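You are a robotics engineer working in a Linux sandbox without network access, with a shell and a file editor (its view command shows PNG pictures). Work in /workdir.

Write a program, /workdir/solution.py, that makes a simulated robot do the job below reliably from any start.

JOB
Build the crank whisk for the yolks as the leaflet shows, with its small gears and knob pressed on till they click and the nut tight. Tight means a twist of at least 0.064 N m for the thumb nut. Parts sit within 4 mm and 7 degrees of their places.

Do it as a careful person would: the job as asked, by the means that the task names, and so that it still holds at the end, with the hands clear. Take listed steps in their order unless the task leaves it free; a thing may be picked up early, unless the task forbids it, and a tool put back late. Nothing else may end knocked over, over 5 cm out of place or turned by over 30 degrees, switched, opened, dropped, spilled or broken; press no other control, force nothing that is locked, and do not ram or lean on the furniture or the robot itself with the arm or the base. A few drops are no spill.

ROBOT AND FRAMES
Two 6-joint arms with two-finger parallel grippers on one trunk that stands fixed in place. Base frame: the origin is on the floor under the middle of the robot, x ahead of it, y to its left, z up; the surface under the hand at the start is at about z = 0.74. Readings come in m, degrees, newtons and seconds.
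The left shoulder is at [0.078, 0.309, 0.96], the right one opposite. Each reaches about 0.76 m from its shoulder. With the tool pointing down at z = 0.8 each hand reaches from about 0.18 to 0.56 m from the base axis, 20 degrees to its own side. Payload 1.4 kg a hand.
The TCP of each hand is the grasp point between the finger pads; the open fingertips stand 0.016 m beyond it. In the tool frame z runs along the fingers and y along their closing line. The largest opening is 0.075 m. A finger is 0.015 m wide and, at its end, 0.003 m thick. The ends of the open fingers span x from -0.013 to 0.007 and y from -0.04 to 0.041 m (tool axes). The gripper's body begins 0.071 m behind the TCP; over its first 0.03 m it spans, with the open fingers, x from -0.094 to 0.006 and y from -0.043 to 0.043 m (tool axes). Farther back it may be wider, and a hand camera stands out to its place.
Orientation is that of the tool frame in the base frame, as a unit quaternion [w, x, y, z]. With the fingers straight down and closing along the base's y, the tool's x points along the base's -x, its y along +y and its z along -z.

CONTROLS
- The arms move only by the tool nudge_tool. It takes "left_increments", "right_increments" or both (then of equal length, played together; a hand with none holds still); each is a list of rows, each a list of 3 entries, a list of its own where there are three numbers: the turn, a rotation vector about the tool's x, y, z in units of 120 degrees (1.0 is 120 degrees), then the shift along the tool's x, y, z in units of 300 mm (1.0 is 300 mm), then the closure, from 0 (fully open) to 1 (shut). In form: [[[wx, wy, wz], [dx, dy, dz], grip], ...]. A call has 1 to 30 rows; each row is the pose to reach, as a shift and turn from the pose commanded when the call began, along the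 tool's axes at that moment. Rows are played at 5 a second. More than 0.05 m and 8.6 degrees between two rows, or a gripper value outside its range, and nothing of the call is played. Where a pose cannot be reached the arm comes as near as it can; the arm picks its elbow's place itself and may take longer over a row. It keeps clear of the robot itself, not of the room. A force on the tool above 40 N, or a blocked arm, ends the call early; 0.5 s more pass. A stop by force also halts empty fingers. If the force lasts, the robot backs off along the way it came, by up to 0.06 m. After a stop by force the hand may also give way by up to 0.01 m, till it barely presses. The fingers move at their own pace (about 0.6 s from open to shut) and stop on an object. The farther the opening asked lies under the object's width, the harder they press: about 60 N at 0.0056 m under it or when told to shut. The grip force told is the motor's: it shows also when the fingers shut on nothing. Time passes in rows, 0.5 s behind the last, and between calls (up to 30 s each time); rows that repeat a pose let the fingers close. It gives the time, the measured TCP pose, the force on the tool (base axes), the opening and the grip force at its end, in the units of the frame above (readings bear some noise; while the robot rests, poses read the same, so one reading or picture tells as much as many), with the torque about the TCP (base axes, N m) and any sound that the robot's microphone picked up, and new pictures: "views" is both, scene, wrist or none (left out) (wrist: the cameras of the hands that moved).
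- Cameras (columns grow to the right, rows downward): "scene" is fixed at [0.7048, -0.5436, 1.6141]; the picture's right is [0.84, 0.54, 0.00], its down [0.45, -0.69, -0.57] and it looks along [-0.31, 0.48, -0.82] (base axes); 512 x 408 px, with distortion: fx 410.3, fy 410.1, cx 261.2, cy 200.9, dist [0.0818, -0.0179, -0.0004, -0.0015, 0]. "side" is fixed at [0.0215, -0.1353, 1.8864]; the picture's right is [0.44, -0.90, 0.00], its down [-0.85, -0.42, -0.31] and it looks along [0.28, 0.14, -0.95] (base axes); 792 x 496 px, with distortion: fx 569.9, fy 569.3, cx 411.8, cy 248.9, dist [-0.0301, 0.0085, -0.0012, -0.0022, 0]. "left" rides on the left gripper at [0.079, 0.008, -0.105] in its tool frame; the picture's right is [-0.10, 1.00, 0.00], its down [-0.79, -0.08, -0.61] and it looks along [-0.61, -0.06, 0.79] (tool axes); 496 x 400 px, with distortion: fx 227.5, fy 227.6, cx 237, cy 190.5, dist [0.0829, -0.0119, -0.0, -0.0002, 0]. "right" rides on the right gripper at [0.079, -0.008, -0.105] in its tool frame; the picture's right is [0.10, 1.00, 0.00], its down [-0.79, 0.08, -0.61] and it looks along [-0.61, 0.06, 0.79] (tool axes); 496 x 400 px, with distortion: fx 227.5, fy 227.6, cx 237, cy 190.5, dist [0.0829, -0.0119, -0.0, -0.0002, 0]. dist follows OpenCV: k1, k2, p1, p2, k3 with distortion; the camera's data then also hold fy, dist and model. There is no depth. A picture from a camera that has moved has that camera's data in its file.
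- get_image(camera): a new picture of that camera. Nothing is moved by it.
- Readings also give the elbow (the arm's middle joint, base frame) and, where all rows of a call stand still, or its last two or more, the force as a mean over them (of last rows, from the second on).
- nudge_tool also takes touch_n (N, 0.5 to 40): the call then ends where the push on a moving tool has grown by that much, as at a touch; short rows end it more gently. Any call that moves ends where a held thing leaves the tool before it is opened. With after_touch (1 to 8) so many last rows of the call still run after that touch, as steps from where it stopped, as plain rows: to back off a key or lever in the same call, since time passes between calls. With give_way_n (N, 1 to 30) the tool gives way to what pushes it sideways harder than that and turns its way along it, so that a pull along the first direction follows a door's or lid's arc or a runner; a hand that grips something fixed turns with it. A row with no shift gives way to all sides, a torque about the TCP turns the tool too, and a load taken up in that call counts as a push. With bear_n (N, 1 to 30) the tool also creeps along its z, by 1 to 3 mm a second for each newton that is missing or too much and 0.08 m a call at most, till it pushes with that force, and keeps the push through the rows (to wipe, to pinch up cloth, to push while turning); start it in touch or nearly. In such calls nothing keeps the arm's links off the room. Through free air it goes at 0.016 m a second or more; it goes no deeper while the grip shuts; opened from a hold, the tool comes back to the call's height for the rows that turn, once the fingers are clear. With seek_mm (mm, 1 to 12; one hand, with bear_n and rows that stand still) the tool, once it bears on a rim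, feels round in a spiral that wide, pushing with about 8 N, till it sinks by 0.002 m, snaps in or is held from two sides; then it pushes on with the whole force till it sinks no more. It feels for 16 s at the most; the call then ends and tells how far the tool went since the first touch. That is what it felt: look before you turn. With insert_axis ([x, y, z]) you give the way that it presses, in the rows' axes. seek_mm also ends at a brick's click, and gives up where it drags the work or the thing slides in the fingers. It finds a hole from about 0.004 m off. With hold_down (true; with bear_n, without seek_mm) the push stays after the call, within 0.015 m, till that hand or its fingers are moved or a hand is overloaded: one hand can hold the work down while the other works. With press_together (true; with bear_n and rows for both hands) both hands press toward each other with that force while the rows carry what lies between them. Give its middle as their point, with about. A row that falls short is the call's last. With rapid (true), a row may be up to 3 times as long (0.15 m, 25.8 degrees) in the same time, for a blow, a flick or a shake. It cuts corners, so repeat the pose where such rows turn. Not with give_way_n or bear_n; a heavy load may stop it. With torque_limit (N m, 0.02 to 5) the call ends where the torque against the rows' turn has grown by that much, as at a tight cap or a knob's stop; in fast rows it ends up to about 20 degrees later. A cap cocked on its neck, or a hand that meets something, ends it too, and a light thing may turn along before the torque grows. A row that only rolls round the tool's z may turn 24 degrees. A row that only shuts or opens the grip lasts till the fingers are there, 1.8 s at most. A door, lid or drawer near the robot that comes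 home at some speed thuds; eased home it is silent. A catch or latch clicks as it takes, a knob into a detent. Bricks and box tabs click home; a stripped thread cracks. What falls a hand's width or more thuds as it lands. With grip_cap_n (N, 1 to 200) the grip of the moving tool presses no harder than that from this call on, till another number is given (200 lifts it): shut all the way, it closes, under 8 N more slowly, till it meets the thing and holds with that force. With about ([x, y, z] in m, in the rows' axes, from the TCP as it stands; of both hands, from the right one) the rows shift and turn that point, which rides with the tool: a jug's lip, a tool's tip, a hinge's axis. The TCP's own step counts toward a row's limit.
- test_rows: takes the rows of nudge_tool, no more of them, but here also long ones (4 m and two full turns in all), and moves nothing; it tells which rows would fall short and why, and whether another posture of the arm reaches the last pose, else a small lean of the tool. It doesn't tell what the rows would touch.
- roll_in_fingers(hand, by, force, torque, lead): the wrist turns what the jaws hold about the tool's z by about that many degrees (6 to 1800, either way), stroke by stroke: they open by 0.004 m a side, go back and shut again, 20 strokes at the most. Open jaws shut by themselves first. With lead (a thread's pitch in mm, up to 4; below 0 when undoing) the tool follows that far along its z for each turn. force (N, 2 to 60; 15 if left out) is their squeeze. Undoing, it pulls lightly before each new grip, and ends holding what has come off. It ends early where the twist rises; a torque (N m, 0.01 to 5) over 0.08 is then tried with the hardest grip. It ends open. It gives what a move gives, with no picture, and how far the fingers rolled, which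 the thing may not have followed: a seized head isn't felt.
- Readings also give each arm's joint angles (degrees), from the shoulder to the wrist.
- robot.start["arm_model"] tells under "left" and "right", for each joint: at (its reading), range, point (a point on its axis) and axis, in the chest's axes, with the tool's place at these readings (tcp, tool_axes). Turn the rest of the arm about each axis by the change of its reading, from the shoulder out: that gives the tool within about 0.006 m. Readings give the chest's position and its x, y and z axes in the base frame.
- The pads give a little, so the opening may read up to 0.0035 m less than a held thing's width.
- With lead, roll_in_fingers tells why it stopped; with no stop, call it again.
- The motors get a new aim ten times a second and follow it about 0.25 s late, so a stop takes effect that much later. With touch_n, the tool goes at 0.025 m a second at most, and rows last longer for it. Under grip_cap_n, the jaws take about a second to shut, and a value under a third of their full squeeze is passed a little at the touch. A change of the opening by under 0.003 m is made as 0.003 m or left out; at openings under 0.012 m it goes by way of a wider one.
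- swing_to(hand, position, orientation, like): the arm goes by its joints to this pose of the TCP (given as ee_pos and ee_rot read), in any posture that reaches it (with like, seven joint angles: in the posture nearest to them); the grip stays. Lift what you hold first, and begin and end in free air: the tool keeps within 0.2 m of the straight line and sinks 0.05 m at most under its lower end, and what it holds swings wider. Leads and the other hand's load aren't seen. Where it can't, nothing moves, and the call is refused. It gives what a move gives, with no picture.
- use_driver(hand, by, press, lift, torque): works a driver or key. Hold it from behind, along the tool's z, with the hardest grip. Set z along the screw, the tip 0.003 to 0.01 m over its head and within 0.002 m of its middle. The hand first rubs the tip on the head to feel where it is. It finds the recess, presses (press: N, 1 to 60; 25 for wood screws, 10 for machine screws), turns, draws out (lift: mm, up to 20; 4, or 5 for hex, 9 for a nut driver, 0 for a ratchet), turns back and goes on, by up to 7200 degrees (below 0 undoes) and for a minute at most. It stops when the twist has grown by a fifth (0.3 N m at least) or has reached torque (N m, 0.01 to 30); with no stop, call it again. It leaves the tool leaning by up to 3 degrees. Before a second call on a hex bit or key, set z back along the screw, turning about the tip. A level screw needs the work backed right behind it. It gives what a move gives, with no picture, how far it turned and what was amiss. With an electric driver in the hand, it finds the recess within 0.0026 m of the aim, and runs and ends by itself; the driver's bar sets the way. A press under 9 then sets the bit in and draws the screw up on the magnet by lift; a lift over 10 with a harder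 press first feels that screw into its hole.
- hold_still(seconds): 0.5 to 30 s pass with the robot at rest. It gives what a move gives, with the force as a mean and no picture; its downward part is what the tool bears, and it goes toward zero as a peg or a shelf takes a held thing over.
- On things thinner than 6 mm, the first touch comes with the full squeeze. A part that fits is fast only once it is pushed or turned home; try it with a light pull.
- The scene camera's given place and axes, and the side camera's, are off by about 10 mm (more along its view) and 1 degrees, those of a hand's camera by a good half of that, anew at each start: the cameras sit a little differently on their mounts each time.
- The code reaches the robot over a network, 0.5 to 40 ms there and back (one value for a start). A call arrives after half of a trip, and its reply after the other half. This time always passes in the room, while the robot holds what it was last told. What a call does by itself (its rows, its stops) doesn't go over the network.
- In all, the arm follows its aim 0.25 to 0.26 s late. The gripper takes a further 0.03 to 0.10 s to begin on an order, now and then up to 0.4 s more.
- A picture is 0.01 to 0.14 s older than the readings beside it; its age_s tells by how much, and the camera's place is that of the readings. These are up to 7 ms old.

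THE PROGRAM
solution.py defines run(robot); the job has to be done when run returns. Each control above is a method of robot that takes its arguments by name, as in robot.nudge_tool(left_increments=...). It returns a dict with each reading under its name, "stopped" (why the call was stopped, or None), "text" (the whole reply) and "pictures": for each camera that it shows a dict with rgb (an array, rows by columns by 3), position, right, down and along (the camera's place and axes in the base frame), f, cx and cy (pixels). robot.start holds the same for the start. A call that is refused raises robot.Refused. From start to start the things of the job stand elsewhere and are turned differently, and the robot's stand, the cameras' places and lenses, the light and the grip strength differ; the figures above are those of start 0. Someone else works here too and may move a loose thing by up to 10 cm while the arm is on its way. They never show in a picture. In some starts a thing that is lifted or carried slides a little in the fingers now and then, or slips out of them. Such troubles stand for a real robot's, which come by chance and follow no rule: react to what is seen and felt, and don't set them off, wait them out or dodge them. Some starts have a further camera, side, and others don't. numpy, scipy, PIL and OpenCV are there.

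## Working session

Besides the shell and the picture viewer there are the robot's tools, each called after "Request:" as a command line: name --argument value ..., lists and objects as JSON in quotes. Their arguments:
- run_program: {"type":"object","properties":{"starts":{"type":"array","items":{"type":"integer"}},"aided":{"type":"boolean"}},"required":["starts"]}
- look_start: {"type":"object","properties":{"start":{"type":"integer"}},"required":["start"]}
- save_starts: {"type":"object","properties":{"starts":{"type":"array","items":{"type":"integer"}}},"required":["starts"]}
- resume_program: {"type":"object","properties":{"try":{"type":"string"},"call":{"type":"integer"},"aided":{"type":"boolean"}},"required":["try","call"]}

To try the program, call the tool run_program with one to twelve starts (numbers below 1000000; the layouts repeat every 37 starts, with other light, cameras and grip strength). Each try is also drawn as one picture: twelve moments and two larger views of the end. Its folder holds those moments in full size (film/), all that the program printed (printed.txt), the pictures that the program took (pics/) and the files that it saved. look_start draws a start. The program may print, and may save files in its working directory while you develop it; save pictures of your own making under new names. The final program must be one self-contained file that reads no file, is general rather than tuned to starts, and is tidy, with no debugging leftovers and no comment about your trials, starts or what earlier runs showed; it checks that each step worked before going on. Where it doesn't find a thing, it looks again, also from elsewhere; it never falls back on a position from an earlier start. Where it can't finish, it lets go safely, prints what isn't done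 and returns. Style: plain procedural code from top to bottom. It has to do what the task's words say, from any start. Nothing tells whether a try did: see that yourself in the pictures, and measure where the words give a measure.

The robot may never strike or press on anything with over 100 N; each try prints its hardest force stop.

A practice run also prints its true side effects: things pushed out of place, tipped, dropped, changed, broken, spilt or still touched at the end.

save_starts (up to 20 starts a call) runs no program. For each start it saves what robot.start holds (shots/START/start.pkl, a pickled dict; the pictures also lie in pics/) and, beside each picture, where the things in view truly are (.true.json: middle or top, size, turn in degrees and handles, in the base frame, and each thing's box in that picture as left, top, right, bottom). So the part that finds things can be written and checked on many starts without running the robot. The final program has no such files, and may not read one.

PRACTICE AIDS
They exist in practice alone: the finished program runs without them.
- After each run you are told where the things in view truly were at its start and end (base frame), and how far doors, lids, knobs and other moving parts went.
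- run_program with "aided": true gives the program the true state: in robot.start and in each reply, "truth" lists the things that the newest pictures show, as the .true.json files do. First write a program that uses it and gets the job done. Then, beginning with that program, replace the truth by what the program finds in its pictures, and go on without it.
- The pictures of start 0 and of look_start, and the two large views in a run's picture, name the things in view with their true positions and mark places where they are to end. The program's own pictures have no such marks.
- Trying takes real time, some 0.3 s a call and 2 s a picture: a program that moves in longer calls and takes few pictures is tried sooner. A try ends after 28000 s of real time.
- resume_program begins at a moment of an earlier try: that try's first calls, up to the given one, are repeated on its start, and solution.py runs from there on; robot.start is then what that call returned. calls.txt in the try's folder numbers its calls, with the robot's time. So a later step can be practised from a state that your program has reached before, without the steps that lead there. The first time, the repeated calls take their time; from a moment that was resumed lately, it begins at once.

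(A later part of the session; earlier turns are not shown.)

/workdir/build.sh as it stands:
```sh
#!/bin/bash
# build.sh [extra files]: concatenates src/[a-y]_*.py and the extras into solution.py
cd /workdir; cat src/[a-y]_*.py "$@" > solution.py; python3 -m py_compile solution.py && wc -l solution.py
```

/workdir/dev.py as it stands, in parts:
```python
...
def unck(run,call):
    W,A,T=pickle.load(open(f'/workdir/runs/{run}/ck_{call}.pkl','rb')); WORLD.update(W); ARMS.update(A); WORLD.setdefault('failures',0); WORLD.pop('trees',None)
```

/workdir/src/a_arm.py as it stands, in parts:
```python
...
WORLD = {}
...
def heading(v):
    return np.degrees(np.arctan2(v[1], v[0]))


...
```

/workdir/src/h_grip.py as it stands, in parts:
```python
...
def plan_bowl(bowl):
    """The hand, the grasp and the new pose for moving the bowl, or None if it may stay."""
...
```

```bash
cd /workdir && cat src/j_seat.py src/k_fit.py
```

```text
def in_mm(x, y, z, yaw=0.0):
    return frame(yaw_turn(yaw), np.array([x, y, z]) / 1000)


def built(kind=None):
    """The parts that are in their seats; these alone have a level, the height at which they belong."""
    return [thing for thing in WORLD["things"] if "level" in thing and kind in (None, thing["kind"])]


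def move_whisk(base, pose):
    """Note that one part of the whisk stands in a new pose, and all the others with it."""
    change = pose @ inverse(base["pose"])
    for thing in [base] if base["kind"] == "crank" else built():
        thing["pose"] = pose if thing is base else change @ thing["pose"]


def sight_base(base, views):
    """Fit a part of the whisk anew, and correct each camera's place by it. Returns how well it shows."""
    solids, covers = SHAPES[base["kind"]], covers_near(base["pose"][:3, 3], base)
    before = base["pose"]  #dev
    upright = frame(yaw_turn(heading(base["pose"][:2, 0])), np.r_[base["pose"][:2, 3], base["level"]])
    move_whisk(base, track_pose(solids, upright, views, [2.5, 2.5, 0.05, 0.02, 0.02, 3], covers))
    shifts = []  #dev
    for view in views:
        seen = apparent_pose(solids, base["pose"], view, 1.2, 0.8, covers)
        view["camera"] = base["pose"] @ inverse(seen) @ view["camera"]
        shifts.append((1000 * (seen - base["pose"])[:3, 3]).round(1).tolist())  #dev
    note("  base", base["kind"], shown(base["kind"], base["pose"], views, covers), (twist_between(before, base["pose"]) * np.r_[[1000] * 3, [57.3] * 3])[[0, 1, 5]], shifts)  #dev
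    return shown(base["kind"], base["pose"], views, covers)


def fit_hold(hand, views, doubt):
    """Fit how a hand holds its part; doubt is how many mm it may have slid. Returns how well it shows."""
    arm, back = ARMS[hand], inverse(tool(hand))
    kind, hold = arm["held"]["kind"], arm["hold"]
    solids = SHAPES[kind]
    covers = [(shape, back @ pose) for shape, pose in covers_near(tool(hand)[:3, 3], arm["held"])]
    for view in views:
        edge_field(view)
    views = [dict(view, camera=back @ view["camera"]) for view in views]
    for _ in range(2 if doubt > 1 else 0):
        hold = hunt_pose(solids, hold, views, [doubt, 0.6, doubt, 1.5, 2 * doubt, 1.5], covers, 0.01 * UP)
        if KINDS[kind]["repeat"] < 360:
            hold = search_pose(solids, hold @ frame(spins(kind)), views, np.zeros((1, 3)), 0.0)[0][1]
    hold = track_pose(solids, hold, views, [1.5, 1.2, 1.5, 2, 3, 2], covers, 0.01 * UP)
    score = shown(kind, hold, views, covers)
    note("  hold", kind, score, twist_between(arm["hold"], hold) * np.r_[[1000] * 3, [57.3] * 3])  #dev
    arm["hold"], arm["held"]["pose"] = hold, tool(hand) @ hold
    return score


def seat_goal(hand, base, seat):
    """The tool pose that brings the held part home; a round part keeps its present turn."""
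    arm = ARMS[hand]
    pose = base["pose"] @ seat
    if HANDLING[arm["held"]["kind"]]["round"]:
        pose = pose @ frame(yaw_turn(heading((inverse(pose) @ tool(hand) @ arm["hold"])[:2, 0])))
    return pose @ inverse(arm["hold"])


def seat_error(thing, base, seat):
    """How far a part is from its seat: aside and above in mm, tilted and turned in degrees."""
    M = inverse(base["pose"] @ seat) @ thing["pose"]
    turned = 0.0 if HANDLING[thing["kind"]]["round"] else heading(M[:2, 0])
    return np.array([1000 * np.linalg.norm(M[:2, 3]), 1000 * M[2, 3], angle_between(M[:3, 2], UP), turned])


def sight_seat(hand, base, doubt):
    """Measure the whisk and the held part with both cameras. Returns how well each shows."""
    arm, watcher = ARMS[hand], OTHER[hand]
    thing = arm["held"]
    thing["pose"] = tool(hand) @ arm["hold"]
    distance = np.linalg.norm((tool(hand) - tool(watcher) @ camera_mount(watcher))[:3, 3])
    views = [look_past(hand), look_past(watcher, distance + 0.012)]
    scores = sight_base(base, views), fit_hold(hand, views, doubt)
    snap("seat " + thing["kind"], views, [(thing["kind"], thing["pose"]), (base["kind"], base["pose"])], thing["pose"][:3, 3] + UP * 0.005, 0.16 if thing["kind"] in ("lid", "cover") else 0.09)  #dev
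    return scores


def find_whisk():
    """Search the table for the whisk where it no longer shows in its place."""
    main = (built("lid") or built("bowl"))[0]
    kind, spot = main["kind"], spot_of(main["kind"], main["pose"])
    cells = table_cells(0.03)
    views = sweep(cells[np.linalg.norm((cells - spot)[:, :2], axis=1) < 0.18] * (1, 1, 0) + spot * UP)
    views = sorted(views, key=lambda view: np.linalg.norm(view["camera"][:3, 3] - spot))
    poses = [shifted(frame(yaw_turn(yaw), main["pose"][:3, 3]), d) for d in shift_grid(0.1, 0.04)
             for yaw in heading(main["pose"][:2, 0]) + np.arange(-40, 41, 10)]
    ranked = search_pose(SHAPES[kind], poses, views[:4], shift_grid(0.03, 0.004), 2.0)
    poses = [hunt_pose(SHAPES[kind], pose, views, [3, 3, 0.5, 0.3, 0.3, 8]) for _, pose in ranked[:5]] + [main["pose"]]
    move_whisk(main, max(poses, key=lambda pose: support(SHAPES[kind], pose, views)))
    note("find whisk", 1000 * (spot_of(kind, main["pose"]) - spot))  #dev
    sight_base(main, close_views(main))


def watch(hand, goal, seat_pose):
    """Bring the other hand's camera to see the held part enter its seat, from the side."""
    arm = ARMS[hand]
    thing, spec = arm["held"], HANDLING[arm["held"]["kind"]]
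    near = shifted(goal, UP * (spec["entry"] + 4) / 1000)
    points = skin_points(thing["kind"], near @ arm["hold"], 80)
    points = np.r_[points[np.argsort(points[:, 2])[:50]], [seat_pose[:3, 3] + UP * spec["entry"] / 1000] * 15]
    beside = [joints_for(hand, pose) for pose in (near, goal, shifted(goal, UP * (spec["rise"] / 1000 + 0.02)))]
    distance = 0.14 + 0.45 * np.ptp(SKINS[thing["kind"]], axis=0).max()
    peer([OTHER[hand]], points, distance, 30, near @ camera_mount(hand), thing, beside)


def line_up(hand, base, seat):
    """Carry the held part to just over its seat, with the other hand's camera watching."""
    arm = ARMS[hand]
    kind = arm["held"]["kind"]
    rise, entry = HANDLING[kind]["rise"] / 1000, HANDLING[kind]["entry"] / 1000 + 0.004
    goal = carry_goal(hand, base["pose"] @ seat, rise)[1]
    go_to(hand, shifted(goal, UP * rise))
    watch(hand, goal, base["pose"] @ seat)
    hold = arm["hold"]
    base_shown, part_shown = sight_seat(hand, base, 2.5)
    if part_shown < 0.7:
        arm["hold"] = hold
        base_shown, part_shown = sight_seat(hand, base, 6)
    if part_shown < 0.5:
        raise Trouble(f"the {kind} does not sit right in the fingers")
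    if base_shown < 0.4:
        raise Lost("the whisk is not where it was")
    goal = seat_goal(hand, base, seat)
    postures = joints_for(hand, np.array([goal, shifted(goal, UP * entry)]))
    if joint_margin(postures).min() < 0.5 or hand_room(goal[None], hand_balls(arm["gap"]), obstacles())[0] < -0.0025:
        raise Trouble(f"the {kind} cannot be brought home as it is held")
    if arms_apart(hand, postures).min() < 0.005:
        watch(hand, goal, base["pose"] @ seat)
    settle(hand, shifted(goal, UP * rise), 0.0015)
    if not lower(hand, goal, np.arange(entry, rise, 0.025)[::-1]):
        raise Trouble(f"something is in the way of the {kind}")


def aim(hand, base, seat):
    """Hold the part exactly over its seat, by sight."""
    arm = ARMS[hand]
    entry = UP * (HANDLING[arm["held"]["kind"]]["entry"] + 4) / 1000
    for _ in range(3):
        goal = shifted(seat_goal(hand, base, seat), entry)
        settle(hand, goal, 0.001)
        meant = goal @ arm["hold"], base["pose"]
        sight_seat(hand, base, 1)
        change = twist_between(meant[0], goal @ arm["hold"]) - twist_between(meant[1], base["pose"])
        note("  change", change * np.r_[[1000] * 3, [57.3] * 3])  #dev
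        if np.linalg.norm(change[:2]) < 0.001 and np.linalg.norm(change[3:5]) < 0.02:
            break
    settle(hand, shifted(seat_goal(hand, base, seat), entry))


def push_lead(hand, q, point, force):
    """How far the motors must aim beyond a posture to push down at a point with some force."""
    return -force * jacobian(hand, q, point)[2] / STIFFNESS


def press(hand, poses, point, force):
    """Pass some tool poses while the push at a point of the tool goes over to a new force."""
    arm = ARMS[hand]
    postures = joints_for(hand, np.array(poses))
    aims = np.array([q + arm["sag"] + load_lead(hand, q) + push_lead(hand, q, place(pose, point), force)
                     for q, pose in zip(postures, poses)])
    ramp = np.linspace(arm["aim"], aims[0], max(3, row_count(hand, arm["aim"], aims[0], 0.012)) + 1)[1:]
    return play_rows(hand, np.r_[ramp, aims], [arm["grip"]] * (len(ramp) + len(aims)))


def sink(hand, goal, height, rest):
    """Lower the tool in short steps from a height over a pose, till it is at rest or sticks. Returns its height."""
    target = height
    while height > rest + 0.002 and target > max(height - 0.008, rest - 0.005):
        target -= 0.004
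        if move(hand, shifted(goal, UP * target), 0.002, free=False)["stopped"]:
            raise Trouble(f"the {hand} hand was stopped: {WORLD['reply']['stopped']}")
        height = tool(hand)[2, 3] - goal[2, 3]
    note("  sink", 1000 * target, 1000 * height, 1000 * (tool(hand) - goal)[:2, 3])  #dev
    return height


def insert(hand, base, seat, spread):
    """Lower the held part into its seat. Where it meets the rim, it is tried round about, spread far off;
    where it jams, it is rocked. Returns how many mm it stays too high."""
    arm, goal = ARMS[hand], seat_goal(hand, base, seat)
    spec, foot = HANDLING[arm["held"]["kind"]], arm["hold"][:3, 3]
    entry, rest = spec["entry"] / 1000, spec["rest"] / 1000
    height = sink(hand, goal, entry + 0.004, rest)
    for angle in (0, 120, 240, 60, 180, 300):
        if height < entry - 0.003:
            break
        aside = shifted(goal, yaw_turn(angle) @ (spread, 0, 0))
        settle(hand, shifted(aside, UP * (height + 0.003)), 0.001)
        height = sink(hand, aside, height + 0.003, max(rest, entry - 0.008))
        if height < entry - 0.003:
            goal = aside
            height = sink(hand, goal, height, rest)
    for force in (3, 4, 6):
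        if height > rest + 0.002:
            ring = [shifted(goal, yaw_turn(angle) @ (0.001 * force, 0, height)) for angle in range(0, 720, 60)]
            press(hand, ring + [shifted(goal, UP * height)] * 2, foot, force)
            height = sink(hand, goal, tool(hand)[2, 3] - goal[2, 3], rest)
    press(hand, [shifted(goal, UP * max(min(height, rest + 0.01), rest))], foot, 3)
    press(hand, [shifted(goal, UP * (tool(hand) - goal)[2, 3])], foot, 0.5)
    sight_seat(hand, base, 1)
    note("insert", "error", seat_error(arm["held"], base, seat))  #dev
    return seat_error(arm["held"], base, seat)[1] - spec["rest"]


def click_home(hand, point):
    """Push down ever harder at a point of the tool, till a click is heard."""
    here = tool(hand)
    for force in (8, 13, 17, 21, 25, 29, 33, 36):
        if WORLD["clicked"] or press(hand, [here] * 2, point, force)["stopped"]:
            break
        note("  press", force, 1000 * (tool(hand) - here)[:3, 3])  #dev
        if np.linalg.norm((tool(hand) - here)[:2, 3]) > 0.012:
            break
    press(hand, [here], point, 0)


def tip_poses(point):
    """Tool poses, more or less upright, with the tips of the shut fingers at a point."""
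    turns = np.array([tool_turn(yaw, lean) for lean in (0, 10, 20, 35) for yaw in range(0, 360, 15)])
    return frame(turns, point - turns @ TIP)


def handiest(goals, *but):
    """The hand and the index of the tool pose that is best reached with shut fingers, the more upright the better."""
    costs = np.array([pose_costs(hand, goals, 0.0, 0.03, obstacles(*but)) for hand in SIDE]) + 40 * (1 + goals[:, 2, 2])
    if np.isinf(costs).all():
        raise Trouble("no finger can reach the place to push")
    hand, index = np.unravel_index(costs.argmin(), costs.shape)
    return list(SIDE)[hand], index


def tamp(thing):
    """Press a part home from above, with the tips of shut fingers."""
    goals = tip_poses(place(thing["pose"], UP * SKINS[thing["kind"]][:, 2].max()))
    hand, best = handiest(goals, thing)
    set_grip(hand, 1.0)
    go_to(hand, shifted(goals[best], UP * 0.03))
    settle(hand, shifted(goals[best], UP * 0.005))
    lower(hand, goals[best], (0, -0.002), 0.002)
    click_home(hand, TIP)
    lift(hand, 0.04)


def lid_twist():
    """How many degrees the lid stands turned on the bowl."""
    bowl, lid = built("bowl")[0], built("lid")[0]
    sight_base(lid, close_views(lid, 45))
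    views, covers = close_views(bowl, 15), covers_near(bowl["pose"][:3, 3], bowl)
    bowl["pose"] = track_pose(SHAPES["bowl"], bowl["pose"], views, [1.5, 1.5, 0.5, 0.02, 0.02, 6], covers)
    note("lid twist", heading((inverse(bowl["pose"]) @ lid["pose"])[:2, 0]), shown("bowl", bowl["pose"], views, covers), nut_truth(True))  #dev
    snap("twist", views, [("bowl", bowl["pose"]), ("lid", lid["pose"])])  #dev
    return heading((inverse(bowl["pose"]) @ lid["pose"])[:2, 0])


def square_lid():
    """Push the lid back by its handle where it has crept round on the bowl."""
    bowl, lid = built("bowl")[0], built("lid")[0]
    for pushes in range(4):
        twist = lid_twist()
        if abs(twist) < 3 + pushes:
            return
        squared = lid["pose"] @ frame(yaw_turn(-twist))
        way = np.sign(twist) * squared[:3, 1]
        ends = np.concatenate([tip_poses(place(squared, (x, 0, 0.014))) for x in (-0.118, -0.1)])
        balls = hand_balls(0.0)
        for M in ends:
            centres = place(M, balls[:, :3]) - place(M, TIP)
            M[:3, 3] -= way * (0.0107 + (centres @ way + balls[:, 3])[centres[:, 2] < 0.0105].max())
        begins = shifted(ends, -way * (0.008 + 0.125 * np.radians(abs(twist))))
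        hand, best = handiest(begins)
        set_grip(hand, 1.0)
        go_to(hand, shifted(begins[best], UP * 0.03))
        if lower(hand, begins[best], (0.015, 0)):
            move(hand, ends[best], 0.001, free=False)
            move(hand, between(ends[best], begins[best], 0.5), 0.002, free=False)
            unmoved = bowl["pose"]
            move_whisk(lid, squared)
            bowl["pose"] = unmoved
        lift(hand, 0.04)
    raise Trouble("the lid stands turned on the bowl")


def spun(pose, axis, degrees, drop=0.0):
    """A pose turned clockwise about an upright axis, and lowered."""
    R = yaw_turn(-degrees)
    return frame(R, axis - R @ axis - UP * drop) @ pose


def free_arc(hand, pose, axis):
    """How many degrees back and on the tool can turn about an upright axis."""
    ends = []
    for way in (-1, 1):
        poses = np.array([spun(pose, axis, way * angle, drop) for angle in range(5, 200, 5) for drop in (0, 0.007)])
        q = joints_for(hand, poses)
        free = (joint_margin(q) > 3) & (body_room(hand, q) > 0) & (ball_room(*arm_balls(hand, q), obstacles(), 0.01) > 0.005)
        ends.append(way * 5 * (np.cumprod(free).sum() // 2))
    return ends


def twist_felt(hand):
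    """The torque against a clockwise turn, as a mean over some readings."""
    twists = []
    for _ in range(4):
        take_readings(WORLD["robot"].hold_still(seconds=0.5), hand)
        twists.append(ARMS[hand]["twist"])
    return np.mean(twists)


def tighten(hand, start, axis, angle, drop):
    """Bear down hard, so that the lid keeps still, and twist on a little. Returns the torque felt."""
    foot = ARMS[hand]["hold"][:3, 3]
    press(hand, [spun(start, axis, angle - 0.5, drop)] * 2, foot, 2.5 * NUT_PUSH)
    for more in (0.5, 1, 1.5, 2):
        press(hand, [spun(start, axis, angle + more, drop)], foot, 2.5 * NUT_PUSH)
        twist = twist_felt(hand)
        note("  tighten", angle + more, twist, WORLD["reply"][hand + "_force"], nut_truth())  #dev
        if twist > NUT_TWIST:
            break
    press(hand, [spun(start, axis, angle, drop)], foot, 2.5 * NUT_PUSH)
    return twist


def screw_down(hand):
    """Turn the held nut stroke by stroke, pushing down to keep the whisk still, till it is tight."""
    arm = ARMS[hand]
    foot = arm["hold"][:3, 3]
    park(OTHER[hand])
    start = tool(hand)
    axis = place(start, foot) * (1, 1, 0)
    first, last = free_arc(hand, start, axis)
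    if last - first < 40:
        raise Trouble("there is no room to turn the nut")
    angle, turned, stops, tight = 0.0, 0.0, 0, False
    while not tight and turned < THREAD + 1080:
        drop = PITCH * min(turned, THREAD) / 360
        if angle > last - 4:
            press(hand, [spun(start, axis, angle, drop)], foot, 0)
            set_grip(hand, grip_for(opening("nut")))
            back = [spun(start, axis, a, drop) for a in np.r_[angle:first:-6, first]]
            drive(hand, joints_for(hand, np.array(back)), free=False)
            settle(hand, back[-1], 0.0008)
            set_grip(hand, 1.0)
            angle = first
            if not still_held(hand):
                raise Trouble("the nut is no longer on its stud")
            press(hand, [back[-1]], foot, NUT_PUSH)
        elif stops or not turned:
            press(hand, [spun(start, axis, angle, drop)], foot, NUT_PUSH)
        step = np.clip((THREAD - 30 - turned) / 24, 1, 6)
        turns = np.arange(step, min(24.5 * step, last - angle + 2), step)
        poses = np.array([spun(start, axis, angle + t, PITCH * min(turned + t, THREAD) / 360) for t in turns])
        way = joints_for(hand, poses)
        push = np.array([push_lead(hand, q, place(M, foot), NUT_PUSH) for q, M in zip(way, poses)])
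        stopped = drive(hand, way, push, free=False, rest=0, torque_limit=0.1)["stopped"]
        gained = wrap(heading(spun(start, axis, angle)[:2, 1]) - heading(tool(hand)[:2, 1]) - 60) + 60 if stopped else turns[-1]
        note("  turn", round(turned), round(angle), round(angle + gained), arm["twist"], round(1000 * (tool(hand) - start)[2, 3], 1), stopped, nut_truth())  #dev
        angle, turned, stops = angle + gained, turned + gained, (stops + 1) * bool(stopped)
        if stopped:
            tight = tighten(hand, start, axis, angle, PITCH * min(turned, THREAD) / 360) > NUT_TWIST - 0.025 * (stops - 1)
    press(hand, [spun(start, axis, angle - 0.5, PITCH * min(turned, THREAD) / 360)], foot, 0)
    return tight
```

```bash
cd /workdir && cat pl.py && cat t.py && cat src/zdev.py && cat L
```

```text
# offline planner check on all layouts, from the true poses
from dev import *
import json
from multiprocessing import Pool
NAME={'beating bowl':'bowl','wire beater':'beater','gear lid':'lid','gear cover':'cover','crank arm':'crank','thumb nut':'nut','crank knob':'knob','beater board':'wooden board','gear board':'green board','whisk leaflet':'leaflet'}
def truth(s):
    tr=[]
    for f in glob.glob(f'shots/{s}/pics/*.true.json'):
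        d=json.load(open(f))
        for t in d.get('things',d):
            if not any(u['name']==t['name'] and np.linalg.norm(np.subtract(u['centre'],t['centre']))<.005 for u in tr): tr.append(t)
    return tr
def world(s):
    tr=truth(s); reset(); T=WORLD['things']=[]; b=np.array([t for t in tr if t['name']=='beating bowl'][0]['centre']); WORLD['table']=(b[0]-.19,b[1]-.61,b[1]+.61)
    for h in SIDE: ARMS[h].update(q=mirrored(h,PARK),gap=.075,errors=ERROR_MEAN*np.r_[np.zeros(18),np.ones(5)])
    rng=np.random.default_rng(s)
    for t in sorted(tr,key=lambda t:'board' not in t['name']):
        k=NAME.get(t['name'],t['name'])
        if k=='leaflet': continue
        if k in BOARDS: T.append(dict(kind=k,pose=frame(yaw_turn(t['yaw']),np.r_[t['centre'][:2],TABLE]))); continue
        R=yaw_turn(t['yaw'])@turn([0,np.radians(t['tilt']),0]); S=SKINS[k]; M=frame(R,t['centre']-R@((S.min(0)+S.max(0))/2))
        if t['tilt']: M=set_down(k,R,spot_of(k,M))
        T.append(dict(kind=k,pose=M))
    T.append(dict(kind='leaflet',pose=frame(yaw_turn(-90)@turn([np.radians(72),0,0]),[b[0]+.29,b[1],TABLE])))
    return T
L=[]
def note(*a): L.append(a)
import dev; dev.note=note
def one(s):
    t0=time.time(); T=world(s); out=[]; bowl=[t for t in T if t['kind']=='bowl'][0]; p=plan_bowl(bowl); old=bowl['pose']
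    if p: bowl['pose']=p[2]
    out.append(f"bowl {old[:2,3]}->{bowl['pose'][:2,3] if p else ''}"); B=bowl['pose']; mm=lambda *v:frame(p=np.array(v)/1000); lid=B@mm(0,0,79); cr=lid@mm(*POST,51.5)@frame(yaw_turn(-63))
    for k,seat in [('beater',B@mm(*S,6)) for S in SOCKETS]+[('lid',lid)]+[('small gear',lid@mm(*S,15)) for S in SOCKETS]+[('drive gear',lid@mm(*POST,15)),('cover',lid@mm(0,0,15)),('crank',cr),('nut',lid@mm(*POST,67.3)),('knob',cr@mm(58.1,0,3.3))]:
        c=[t for t in T if t['kind']==k and not t.get('built')]
        if not c: continue
        t=c[0]; o=k[:2]
        for n in range(4):
            try: h,g,rel=plan_grasp(t,seat)
            except Trouble as e: o+=f' FAIL{t["pose"][:2,3]}'; break
            a=L[-1]; o+=f" {h[0]}{a[8]}"+(f"/{a[6]:.0f}" if rel is None else '>')
            if rel is None: break
            t['shifts']=t.get('shifts',0)+1; tilt=angle_between(rel[:3,2],UP); t['pose']=rel if tilt>45 or tilt<1 else set_down(k,np.eye(3),spot_of(k,rel))
        t['pose']=seat; t['built']=True; out.append(o)
    return f"{s} {time.time()-t0:.0f}s "+' | '.join(out)
if __name__=='__main__':
    with Pool(2) as P:
        for r in P.imap(one,[int(a) for a in sys.argv[1:]]): print(r,flush=True)
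from dev import *
def note(*a): print(*[round(float(x),2) if isinstance(x,(float,np.floating)) else x for x in a])
for s in (2,4,6):
    c=min(int(f.split('_')[-1][:-4]) for f in glob.glob(f'runs/025_start{s}/ck_*')); unck(f'025_start{s}',c); t0=time.time()
    b=[t for t in WORLD['things'] if t['kind']=='bowl'][0]; p=plan_bowl(b); print(s,p and (p[0],p[2][:2,3]),time.time()-t0)
print({k:np.isfinite(grasp_table(k)[1]).sum() for k in HANDLING})


# ---- dev helpers
import pickle, time, json, os, glob, traceback
np.set_printoptions(precision=2, suppress=True, linewidth=200, legacy='1.25')
DEV = dict(calls=0, n=0, t0=time.time())
STD = ['time_s', 'chest position', 'chest axes'] + [h + '_' + k for h in SIDE for k in ('ee_pos', 'ee_rot', 'force', 'wrist_torque', 'finger_gap', 'finger_force', 'joint angles', 'elbow', 'mean force')]
class Counted:
    def __init__(s, r): s.r = r; s.start = r.start; s.Refused = r.Refused
    def __getattr__(s, k):
        f = getattr(s.r, k)
        def g(**a):
            DEV['calls'] += 1; r = f(**a); DEV['time'] = r.get('time_s', 0)
            if 'truth' in r: DEV['truth'] = r['truth']
            odd = [l for l in r['text'].split('\n') if l.split(':')[0] not in STD and 'joints allow' not in l and 'stops so far' not in l]
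            if odd and k != 'get_image': note('  >', k[:5], ' | '.join(odd)[:400])
            return r
        return g
def note(*a):
    with open('log.txt', 'a') as f: print(f"[{DEV['calls']} {time.process_time():.0f}s]", *[round(float(x), 3) if isinstance(x, (float, np.floating)) else x for x in a], file=f)
def slim(V): return [{k: x for k, x in v.items() if k not in ('features', 'matches', 'fields', 'clear')} for v in V]
def keep_survey(V, misfit):
    note('survey', len(V), misfit); tr = WORLD['robot'].start.get('truth')
    if tr is None: return
    for t in WORLD['robot'].get_image(camera='scene')['truth']:
        if not any(u['name'] == t['name'] and np.linalg.norm(np.subtract(u['centre'], t['centre'])) < .01 for u in tr): tr.append(t)
    pickle.dump((slim(V), tr, {h: (ARMS[h]['errors'], ARMS[h]['mount']) for h in SIDE}), open('survey.pkl', 'wb'))
def checkpoint(tag):
    W = {k: v for k, v in WORLD.items() if k not in ('robot', 'reply', 'trees')}
    pickle.dump((W, ARMS, DEV.get('time')), open(f"ck_{DEV['calls']}.pkl", 'wb')); note('CHECKPOINT', tag)
def restore(robot):
    """After resume_program: load the checkpoint named in /workdir/ck.txt (try call)."""
    if robot.start.get('time_s', 9) < 5: return False
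    run, call = open('/workdir/ck.txt').read().split()
    W, A, T = pickle.load(open(f'/workdir/runs/{run}/ck_{call}.pkl', 'rb'))
    WORLD.update(W); ARMS.update(A); [t.setdefault('level', TABLE) for t in W['things'] if t.get('built')]; [a.setdefault('twist', 0) for a in A.values()]; DEV['calls'] = int(call); note('restored', run, call); return True
def virt(v, P, size, px=300, gamma=.75):
    eye = v['camera'][:3, 3]; d = unit(P - eye); r = unit(np.cross(d, UP)); dn = np.cross(d, r); a = (np.arange(px) - px / 2 + .5) * size / px
    uv = project(v, P + a[None, :, None] * r + a[:, None, None] * dn).astype(np.float32)
    im = cv2.remap(v['rgb'], uv, None, cv2.INTER_CUBIC); im = (255 * (im / 255) ** gamma).astype(np.uint8)
    def to(Q):
        X = np.asarray(Q) - eye; X = X / (X @ d)[..., None] * np.linalg.norm(P - eye); return np.stack([X @ r, X @ dn], -1) * px / size + px / 2 - .5
    return im, to
def snap(tag, views, items, centre=None, size=None):
    """Save the views, with the edges of (kind, pose) items drawn in, and the data."""
    DEV['n'] += 1; name = f"s{DEV['calls']:04d}_{tag.replace(' ', '')}"; ims = []
    centre = spot_of(*items[0]) if centre is None else centre; size = size or max(.07, 1.3 * np.ptp(SKINS[items[0][0]], axis=0).max())
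    for v in views:
        im, to = virt(v, centre, size); raw = im.copy()
        for (kind, pose), col in zip(items, [(255, 0, 255), (255, 255, 0), (0, 255, 0)]):
            P, _ = part_edges(SHAPES[kind], pose, v, [(SHAPES[k], M) for k, M in items if M is not pose]); P = P[sample(v['clear'], project(v, P)) > .99]
            for p in to(P): cv2.circle(im, tuple(int(c) for c in np.round(p * 8)), 6, col, -1, cv2.LINE_AA, 3)
        cv2.putText(im, name[1:] + ' ' + v['hand'][0], (3, 12), 0, .4, (255, 255, 0)); ims += [raw, im]
    cv2.imwrite(name + '.jpg', np.concatenate(ims, 1)[..., ::-1])
    V = [dict({k: x for k, x in v.items() if k != 'fields'}, clear=v['clear'].astype(np.uint8), rgb=cv2.imencode('.png', v['rgb'])[1]) for v in views]
    import gzip; pickle.dump((V, items, WORLD['things'], WORLD['table'], DEV.get('truth')), gzip.open(name + '.pgz', 'wb', 1))
def weigh(hand, last):
    arm = ARMS[hand]; kind = arm['held']['kind']; u = load_lead(hand, last) / HANDLING[kind]['mass'] / FRICTION
    d = (last - arm['q'] + arm['sag'] + load_lead(hand, last)) / FRICTION
    with open('mass.txt', 'a') as f: print(DEV['calls'], kind, round(u @ d / (u @ u), 3), round(1 / np.linalg.norm(u), 3), np.degrees(last - arm['q']), np.degrees(arm['sag']), file=f)
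def nut_truth(always=False):
    if not (DEV.get('nut') or always): return ''
    return [(t['name'][:7], t['yaw']) for t in WORLD['robot'].get_image(camera='scene').get('truth', []) if t['name'][:7] in ('thumb n', 'crank a', 'beating', 'gear li')]
def judge():
    """Truth of the finished whisk in the lid's frame."""
    tr = []
    for cam in ('scene', 'left', 'right'):
        for t in WORLD['robot'].get_image(camera=cam).get('truth', []):
            if not any(u['name'] == t['name'] and u['centre'] == t['centre'] for u in tr): tr.append(t)
    B = [t for t in tr if t['name'] == 'beating bowl']
    if not B: return
    M = inverse(frame(yaw_turn(B[0]['yaw']), np.array(B[0]['centre']) - (0, 0, .044)))
    note('JUDGE', *[(t['name'].split()[-1][:5], *(1000 * place(M, t['centre'])).round().astype(int).tolist(), int(wrap(t['yaw'] - B[0]['yaw'])), t['tilt']) for t in tr if 'board' not in t['name'] and 'leaf' not in t['name'] and t is not B[0]])
DEV['nut'] = os.path.exists('/workdir/nut.txt')
_survey, _stand_bowl = survey, stand_bowl
def survey():
    if not restore(WORLD['robot']): _survey(); checkpoint('survey')
def stand_bowl():
    if not built(): _stand_bowl()
#!/bin/bash
# L run-glob [from-call]: show logs
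for d in /workdir/runs/$1; do echo "== $(basename $d)"; awk -v n=${2:-0} '{if ($0 ~ /^\[/) {split(substr($1,2),a," "); on=(a[1]+0>=n)}; if (on) print}' $d/log.txt | sed -E 's/ +/ /g; s/\[ /[/g' | cut -c1-${W:-220}; done
```

```bash
cd /workdir && cat src/e_space.py src/g_look.py
```

```text
def finger_balls():
    """Balls that fill a finger: x, outward from the pad, z and radius."""
    z, back, thick = FINGER_SECTIONS[::-1].T
    balls, at = [], 0.0144
    while at > -0.06:
        r = np.interp(at, z, thick) / 2
        first = np.interp(at, z, back) + min(r, 0.001)
        balls += [(x, r, at, r) for x in np.linspace(first, 0.0065 - r, 2 + int((0.0065 - r - first) / max(1.5 * r, 0.003)))]
        at -= max(1.3 * r, 0.003)
    return np.array(balls + [(-0.088, y, -0.062, 0.008) for y in (0.006, 0.018)])


FINGER_BALLS = finger_balls()
HAND_BALLS = np.array([(x, y, -78, 16) for x in (-78, -55, -32, -9) for y in (-44, -22, 0, 22, 44)]
                      + [(-44, 0, z, 35) for z in (-105, -135, -166)]
                      + [(x, 0, -122, 10) for x in (0, 15, 30, 45, 60)]
                      + [(86 + 0.79 * a, y, 0.61 * a - 114, 14) for a in (-11, 0, 11) for y in (-17, 0, 17)]) / 1000
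# Balls along the links: the joint that carries each, its place in the upright arm, and its radius.
ARM_BALLS = [(1, (0.08, 0, z), 0.05) for z in (1.03, 1.1, 1.17, 1.224)] \
    + [(2, (x, 0, 1.284), 0.045) for x in (0.08, 0.125, 0.175, 0.225, 0.275, 0.325)] \
    + [(3, (0.33, 0, 1.24), 0.048), (3, (0.389, 0, 1.214), 0.048)]
BULK_BALLS = np.array([(-6, 0, -5, 30), (-25, 0, -40, 52), (-44, 0, -75, 68), (-44, 0, -125, 42), (-44, 0, -166, 42),
                       (30, 0, -122, 28), (86, 0, -114, 36)]) / 1000
JOINT_REACH = np.array([0.4, 0.4, 0.35, 0.25, 0.2, 0.13])
PARK = np.radians([40, -20, 15, -17, 0, 40])


def mirrored(hand, q):
    side = SIDE[hand]
    return q * (side, 1, 1, 1, side, side)


def hand_balls(gap):
    fingers = [FINGER_BALLS * (1, side, 1, 1) + (0, side * gap / 2, 0, 0) for side in (-1, 1)]
    return np.concatenate(fingers + [HAND_BALLS])


def arm_balls(hand, q):
    """Centres of the links' balls for a stack of postures, and their radii."""
    links = link_frames(hand, q)
    centres = [links[j][..., :3, :3] @ at + links[j][..., :3, 3] for j, at, _ in ARM_BALLS]
    return np.stack(centres, -2), np.array([r for _, _, r in ARM_BALLS])


def bulk_balls(hand, q):
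    """A few large balls round a whole arm and what it holds."""
    arm, balls = ARMS[hand], BULK_BALLS
    if arm["held"] is not None:
        points = skin_points(arm["held"]["kind"], arm["hold"], 30)
        balls = np.r_[balls, np.c_[points, np.full(len(points), 0.008)]]
    centres, radii = arm_balls(hand, q)
    M = forward(hand, q)
    ends = balls[:, :3] @ np.swapaxes(M[..., :3, :3], -1, -2) + M[..., None, :3, 3]
    return np.concatenate([centres, ends], -2), np.r_[radii, balls[:, 3]]


def obstacles(*but):
    """A search tree of the surfaces of all known things but these and the held ones."""
    but = [id(thing) for thing in but + tuple(arm["held"] for arm in ARMS.values())]
    things = [thing for thing in WORLD["things"] if id(thing) not in but]
    key = b"".join(thing["pose"].tobytes() for thing in things)
    trees = WORLD.setdefault("trees", {})
    if key not in trees:
        if len(trees) > 5:
            trees.clear()
        points = [place(thing["pose"], SKINS[thing["kind"]]) for thing in things]
        trees[key] = cKDTree(np.concatenate(points + [np.zeros((1, 3))]), balanced_tree=False, compact_nodes=False)
    return trees[key]


def ball_room(centres, radii, tree, most):
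    """The least gap, up to most, between each set of balls and the table, the wall, its shelf and the things."""
    radii, z, wall = 1.15 * radii, centres[..., 2], WORLD["table"][2] - 0.015 - centres[..., 1]
    gaps = np.min([z - WORLD["floor"], wall, 1.32 + 0.6 * wall - z], 0) - radii
    least = np.minimum(gaps.min(-1), most)
    for low, high in ((0.015, 0.06), (0.005, 0.015), (-1, 0.005)):
        sets, group = np.flatnonzero(least > -0.001), (radii > low) & (radii <= high)
        if group.any() and len(sets):
            gaps = tree.query(centres[sets][:, group], distance_upper_bound=radii[group].max() + most)[0] - radii[group]
            least[sets] = np.minimum(least[sets], gaps.min(-1))
    return least


def hand_room(poses, balls, tree, most=0.012):
    return ball_room(balls[:, :3] @ np.swapaxes(poses[:, :3, :3], 1, 2) + poses[:, None, :3, 3], balls[:, 3], tree, most)


def body_room(hand, q):
    """The gap between a hand and the robot's own stand and upper arm, beyond what the robot keeps free itself."""
    M, balls = forward(hand, q), np.r_[HAND_BALLS, [(-0.006, y, -0.003, 0.019) for y in (-0.025, 0.025)]]
    centres = balls[:, :3] @ np.swapaxes(M[..., :3, :3], -1, -2) + M[..., None, :3, 3]
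    stand = np.linalg.norm(np.maximum(np.abs(centres - (0, 0, 0.6)) - (0.165, 0.42, 0.25), 0), axis=-1) - 0.005
    upper = np.linalg.norm(centres[..., None, :] - arm_balls(hand, q)[0][..., None, :4, :], axis=-1).min(-1) - 0.07
    base = np.linalg.norm(centres - shoulder(hand) + 0.02 * UP, axis=-1) - 0.08
    return (np.min([stand, upper, base], 0) - balls[:, 3]).min(-1)


def arms_apart(hand, q, other=None):
    """The gap between an arm in each of some postures and the other arm."""
    a, ra = bulk_balls(hand, q)
    b, rb = bulk_balls(OTHER[hand], ARMS[OTHER[hand]]["q"] if other is None else other)
    return (np.linalg.norm(a[..., None, :] - b, axis=-1) - ra[:, None] - rb).min((-1, -2))


def posture_room(hand, q, most=0.03, other=True):
    """The free room round an arm and what it holds, in each of some postures."""
    arm, tree = ARMS[hand], obstacles()
    balls = hand_balls(arm["gap"])
    if arm["held"] is not None:
        skin = SKINS[arm["held"]["kind"]]
        skin = place(arm["hold"], skin[::max(1, len(skin) // 250)])
        balls = np.r_[balls, np.c_[skin, np.zeros(len(skin))]]
    room = np.minimum(hand_room(true_tool(hand, q), balls, tree, most), ball_room(*arm_balls(hand, q), tree, most))
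    room = np.where(body_room(hand, q) > 0, room, -1)
    return np.minimum(room, arms_apart(hand, q) - 0.005) if other else room


def joint_margin(q):
    """Degrees left to the nearest joint limit."""
    return np.degrees(np.minimum(q - JOINT_LOW, JOINT_HIGH - q).min(-1))


def rough_joints(hand, poses):
    """A quick guess at joints_for, for many poses."""
    e = ARMS[hand]["errors"]
    R = turn(e[3:6])
    return backward(hand, inverse(frame(R, shoulder(hand) - R @ shoulder(hand) + e[:3])) @ poses) - e[6:12]


def route(hand, goal):
    """Postures that lead an arm to goal with room to spare, or None."""
    start = ARMS[hand]["q"]
    ends = np.array([start, goal])
    slack, tips = posture_room(hand, ends), forward(hand, ends)[:, :3, 3]
    random = WORLD["random"]
    raised = [q + np.radians([0, -lift, back, lift - back, 0, 0]) for q in (start, goal, (start + goal) / 2)
              for lift, back in ((6, 0), (14, 0), (14, 10), (28, 10), (40, 25))]
    scattered = start + (goal - start) * random.random((40, 1)) + np.radians([0, -20, 0, 10, 0, 0] + random.normal(size=(40, 6)) * 18)
    nodes = np.clip(np.r_[raised, scattered, [mirrored(hand, PARK)]], JOINT_LOW + 0.05, JOINT_HIGH - 0.05)
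    nodes = np.r_[ends, nodes[posture_room(hand, nodes) > 0.015]]
    lengths = np.linalg.norm((nodes[:, None] - nodes[None]) * JOINT_REACH, axis=-1) + 0.03
    checked = set()
    for _ in range(400):
        total, before = dijkstra(lengths, indices=0, return_predecessors=True)
        if np.isinf(total[1]):
            return None
        path = [1]
        while path[-1]:
            path.append(before[path[-1]])
        for a, b in set(zip(path, path[1:])) - checked:
            q = np.linspace(nodes[a], nodes[b], 3 + int(lengths[a, b] / 0.015))
            away = np.linalg.norm(forward(hand, q)[:, None, :3, 3] - tips, axis=-1)
            if (posture_room(hand, q) < np.minimum(0.028, (np.minimum(slack * 0.6, slack) - 0.001 + 0.2 * away).min(1))).any():
                lengths[a, b] = lengths[b, a] = np.inf
                break
            checked.add((a, b))
        else:
            return nodes[path[-2::-1]]
    return None


def park(hand):
    """Bring an arm up and aside. False if it is there already or finds no way."""
    goal = mirrored(hand, PARK)
    return np.abs(ARMS[hand]["q"] - goal).max() > 0.1 and travel(hand, goal, False)


def travel(hand, goal, make_way=True, **options):
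    """Bring an arm to a posture round all obstacles; the other arm makes way if it must. False if there is no way."""
    way = route(hand, goal) if arms_apart(hand, goal) > (0.05 if make_way else 0.01) else None
    if way is None and make_way:
        park(OTHER[hand])
        way = route(hand, goal)
    if way is None:
        return False
    reply = swing(hand, way, **options)
    if reply["stopped"]:
        raise Trouble(f"the {hand} arm was stopped on its way: {reply['stopped']}")
    miss = twist_between(forward(hand, ARMS[hand]["q"]), forward(hand, goal))
    return np.linalg.norm(miss[:3]) < 0.02 and np.linalg.norm(miss[3:]) < 0.07


# Postures of the left arm, high over the table, that tell the errors of its joints apart.
SURVEY = np.radians([[49, 12, 14, -31, -39, 71], [40, 28, -13, -20, -27, 62], [32, 25, -16, -26, -1, 50],
                     [30, 23, 10, -18, 27, -53], [19, 48, -28, -23, 34, -72], [23, 38, -34, -18, 6, -79],
                     [-9, -30, 39, -30, -11, -89], [-48, 39, -22, -31, 35, -60], [-35, 44, -38, -14, -1, -66],
                     [-30, 38, -16, -19, 31, -76], [-25, 41, -20, -16, 30, -65], [-6, 32, -27, -26, 0, 11],
                     [-17, 17, 10, -21, -31, 74], [-48, 14, 6, -18, 7, 89]])


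def view_postures(hand, points, near, far):
    """Random postures in which a hand's camera sees one of the points past its fingers, and the camera's poses."""
    random, count = WORLD["random"], len(points)
    wrist = np.radians(random.uniform((-15, -85, -65, -105), (15, 35, 65, 105), (count, 4)))
    wrist[:, 0] += np.radians(heading((points - shoulder(hand)).T))
    R = Rotation.from_euler("ZYX", wrist[:, :3]).as_matrix() @ turn(wrist[:, 3:] * UP) @ DOWN
    sight = unit(random.uniform((-0.65, -0.4, 1), (-0.17, 0.4, 1), (count, 3))) * random.uniform(near, far, (count, 1))
    q = rough_joints(hand, frame(R, points - np.einsum("nij,nj->ni", R, sight + camera_mount(hand)[:3, 3])))
    q = q[joint_margin(q) > 5]
    return q, true_tool(hand, q) @ camera_mount(hand, ARMS[hand]["errors"])


def in_picture(hand, cameras, points, gap):
    """For each pose of a hand's camera, which points lie in its picture clear of the fingers."""
    view = ARMS[hand]["view"]
    own = (points - cameras[:, None, :3, 3]) @ cameras[:, :3, :3]
    return sample(clear_area(dict(view, gap=gap), 8), project(dict(lens=view["lens"], camera=np.eye(4)), own))


def placed_balls(hand, q):
    """Centres and radii of the balls that fill an arm in a posture."""
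    balls = hand_balls(ARMS[hand]["gap"])
    centres, radii = arm_balls(hand, q)
    return np.r_[place(true_tool(hand, q), balls[:, :3]), centres], np.r_[balls[:, 3], radii]


def look_past(hand, farthest=1.0):
    """A picture in which what the other arm hides, up to some distance, is left out."""
    view = look(hand)
    centres, radii = placed_balls(OTHER[hand], ARMS[OTHER[hand]]["q"])
    depths = (centres - view["camera"][:3, 3]) @ view["camera"][:3, 2]
    near = (depths > 0.03) & (np.linalg.norm(centres - view["camera"][:3, 3], axis=1) < farthest)
    sizes = 1.5 + 1.2 * view["lens"]["f"] * radii[near] / depths[near]
    for spot, size in zip(np.round(8 * project(view, centres[near])), np.round(8 * sizes)):
        cv2.circle(view["clear"], (int(spot[0]), int(spot[1])), int(size), 0, -1, shift=3)
    return view


def open_sight(eyes, points, centres, radii):
    """The share of some points that balls do not hide, for each of some eyes."""
    sight = points - eyes[:, None]
    lengths = np.linalg.norm(sight, axis=-1, keepdims=True)
    along = (sight / lengths) @ np.swapaxes(centres - eyes[:, None], 1, 2)
    aside = ((centres - eyes[:, None]) ** 2).sum(-1)[:, None] - along ** 2
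    return 1 - ((aside < (1.2 * radii) ** 2) & (along > 0) & (along < lengths)).any(-1).mean(-1)


def peer(hands, points, distance, slope, unlike=None, subject=None, beside=()):
    """Bring the best placed free camera to see some points, and return its hand.

    slope is the wanted angle of the view under the level; unlike is a camera whose view this one
    should cross; beside are postures of the other arm to keep clear of.
    """
    middle, options = (points.min(0) + points.max(0)) / 2, []
    others = obstacles(subject).data
    others = others[(np.linalg.norm(others - middle, axis=1) < distance) & (others[:, 2] > points[:, 2].min() + 0.01)]
    others = others[::max(1, len(others) // 300)]
    for hand in hands:
        q, cameras = view_postures(hand, np.tile(middle, (2500, 1)), distance, 1.7 * distance)
        sight = middle - cameras[:, :3, 3]
        length = np.linalg.norm(sight, axis=1)
        merit = distance / length / (1 + ((np.degrees(np.arcsin(-sight[:, 2] / length)) - slope) / 25) ** 2)
        merit *= in_picture(hand, cameras, points, ARMS[hand]["gap"]).mean(1) ** 3
        merit /= 1 + 0.4 * np.linalg.norm((q - ARMS[hand]["q"]) * JOINT_REACH, axis=1)
        if unlike is not None:
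            merit *= 0.15 + np.cross(unit(sight * (1, 1, 0)), unit((middle - unlike[:3, 3]) * (1, 1, 0)))[:, 2] ** 2
        for other in beside:
            merit *= arms_apart(hand, q, other) > 0.015
        best = np.argsort(-merit)[:min(250, np.count_nonzero(merit))]
        best = best[posture_room(hand, q[best], other=False) > 0.015][:60]
        centres, radii = placed_balls(OTHER[hand], beside[0]) if len(beside) else (np.zeros((0, 3)), np.zeros(0))
        shares = open_sight(cameras[best, :3, 3], points, np.r_[centres, others], np.r_[radii, np.full(len(others), 0.002)])
        options += [(-merit[k] * (0.05 + share) ** 1.5, hand, k, q[k]) for k, share in zip(best, shares)]
    for _, hand, _, q in sorted(options)[:6]:
        if travel(hand, q, make_way=not len(beside), rest=2):
            return hand
    raise Trouble("no camera can get a view")


def skin_points(kind, pose, count=40):
    return place(pose, SKINS[kind][np.linspace(0, len(SKINS[kind]) - 1, count).astype(int)])


def free_hands():
    return [hand for hand in SIDE if ARMS[hand]["held"] is None]


def close_views(thing, slope=50):
    """Two close pictures of a thing from different sides."""
    points, views = skin_points(thing["kind"], thing["pose"]), []
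    distance = 0.15 + 0.45 * np.ptp(SKINS[thing["kind"]], axis=0).max()
    beside = [arm["q"] for arm in ARMS.values() if arm["held"] is not None]
    for _ in range(2):
        hand = peer(free_hands(), points, distance, slope, views[0]["camera"] if views else None, thing, beside)
        views.append(look_past(hand))
    return views


def table_cells(step):
    """Places on the table within reach and in front of the leaflet."""
    cells = shift_grid(1.2, step, [TABLE])
    reach = np.min([np.linalg.norm((cells - shoulder(hand))[:, :2], axis=1) for hand in SIDE], 0)
    keep = on_table(cells, 0.005) & (reach < 0.73)
    for thing in WORLD["things"]:
        if thing["kind"] == "leaflet":
            own = place(inverse(thing["pose"]), cells)
            keep &= (own[:, 2] > 0) | (np.abs(own[:, 0]) > 0.21)
    return cells[keep]


def sweep(cells):
    """Pictures from above all parts that show each of some places twice."""
    WORLD["floor"] = TABLE + 0.09
    options, qualities, chosen, views = [], [], {hand: [] for hand in SIDE}, []
    for hand in free_hands():
        q, cameras = view_postures(hand, cells[WORLD["random"].integers(len(cells), size=3000)], 0.21, 0.3)
        low = np.flatnonzero(true_tool(hand, q)[:, 2, 3] > TABLE + 0.12)[:500]
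        low = low[posture_room(hand, q[low], other=False) > 0.02]
        sight = cells - cameras[low, None, :3, 3]
        length = np.linalg.norm(sight, axis=-1)
        clear = in_picture(hand, cameras[low], cells + 0.01 * UP, 0.075)
        qualities += list(clear * np.minimum(0.28 / length, 1) ** 4 * (sight[..., 2] < -0.5 * length))
        options += [(hand, posture) for posture in q[low]]
    need = np.full(len(cells), 2.0)
    for _ in range(20 if options else 0):
        gains = (np.minimum(qualities, need) * need).sum(1)
        if gains.max() < min(8, 0.15 * len(cells)):
            break
        hand, q = options[gains.argmax()]
        chosen[hand].append(q)
        need = np.maximum(need - qualities[gains.argmax()], 0)
        qualities[gains.argmax()] *= 0
    try:
        for hand, postures in chosen.items():
            while postures:
                nearest = np.linalg.norm((postures - ARMS[hand]["q"]) * JOINT_REACH, axis=1).argmin()
                if travel(hand, postures.pop(nearest), grip=0.0, rest=2):
                    views.append(look_past(hand))
    finally:
        WORLD["floor"] = TABLE
    return views


def survey():
    """Calibrate both arms on the table's grain, then find the table, the furniture and the parts."""
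    views = []
    for hand in ("right", "left"):
        ARMS[hand]["errors"] = ERROR_MEAN.copy()
        swing(OTHER[hand], mirrored(OTHER[hand], PARK))
        for k, q in enumerate(SURVEY):
            swing(hand, mirrored(hand, q), grip=float(k % 2), rest=2)
            views.append(look(hand))
    swing("left", PARK, grip=0.0)
    calibrate(views)
    for hand in SIDE:
        fit_mount(hand, views)
    if calibrate(views) > 1.5:
        raise Trouble("the cameras could not be calibrated")
    for view in views:
        mount = camera_mount(view["hand"], ARMS[view["hand"]]["errors"])
        ARMS[view["hand"]]["view"] = dict(lens=view["lens"], rgb=view["rgb"], tool=np.eye(4), camera=mount)
    find_room(views)
    cells = table_cells(0.03)
    views += sweep(cells)
    misfit = calibrate(views)
    find_room(views)
    keep_survey(views, misfit)  #dev
    find_parts(views, cells.min(0)[:2] - 0.03, cells.max(0)[:2] + 0.03)
    seek()
```

```bash
cd /workdir && cat > t.py <<'E'
from dev import *
import dev
def note(*a): print(*[round(float(x),2) if isinstance(x,(float,np.floating)) else x for x in a])
dev.note=note
for s in (2,):
    c=min(int(f.split('_')[-1][:-4]) for f in glob.glob(f'runs/025_start{s}/ck_*')); unck(f'025_start{s}',c); t0=time.time(); WORLD['failures']=0
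    b=[t for t in WORLD['things'] if t['kind']=='bowl'][0]; p=plan_bowl(b); print(s,p and (p[0],p[2][:2,3],heading(p[2][:2,0])),time.time()-t0)
    for t in WORLD['things']: print(t['kind'],t['pose'][:3,3].round(3))
E
python3 t.py; sed -i "s/not t.get('built')/'level' not in t/; s/t\['built'\]=True/t['level']=TABLE/; s/    rng=np.random.default_rng(s)/    WORLD['failures']=0/" pl.py
```

```text
  place 0.43 0.57 [ 0.4  -0.09] 90.0
  place 0.44 0.44 [ 0.4  -0.07] 150.0
2 ('left', array([ 0.4 , -0.07]), np.float64(150.0)) 18.503691911697388
green board [ 0.44 -0.03  0.74]
wooden board [0.44 0.52 0.74]
leaflet [0.67 0.21 0.74]
bowl [0.39 0.25 0.74]
lid [0.52 0.56 0.75]
drive gear [ 0.47 -0.23  0.74]
small gear [0.35 0.12 0.74]
small gear [ 0.34 -0.22  0.75]
nut [ 0.32 -0.01  0.75]
knob [ 0.32 -0.15  0.76]
cover [0.51 0.03 0.75]
crank [0.42 0.12 0.74]
beater [0.38 0.43 0.78]
beater [0.55 0.27 0.77]
```

```bash
cd /workdir && ./build.sh src/zdev.py && ls nut.txt; for d in runs/025_start*; do tail -1 $d/log.txt | cut -c1-30; done; (for i in $(seq 1 60); do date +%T; top -b -n1 | head -16 | tail -13 | cut -c1-90; sleep 60; done > tmp/top.txt 2>&1 &)
```

```text
2578 solution.py
[440 182s] JUDGE ('beate', 20,
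[2629 361s] JUDGE ('beate', 18
[871 196s] JUDGE ('beate', 19,
[922 223s] JUDGE ('beate', 21,
[1498 263s] JUDGE ('beate', -2
[1634 249s] JUDGE ('beate', -2
ls: cannot access 'nut.txt': No such file or directory
```

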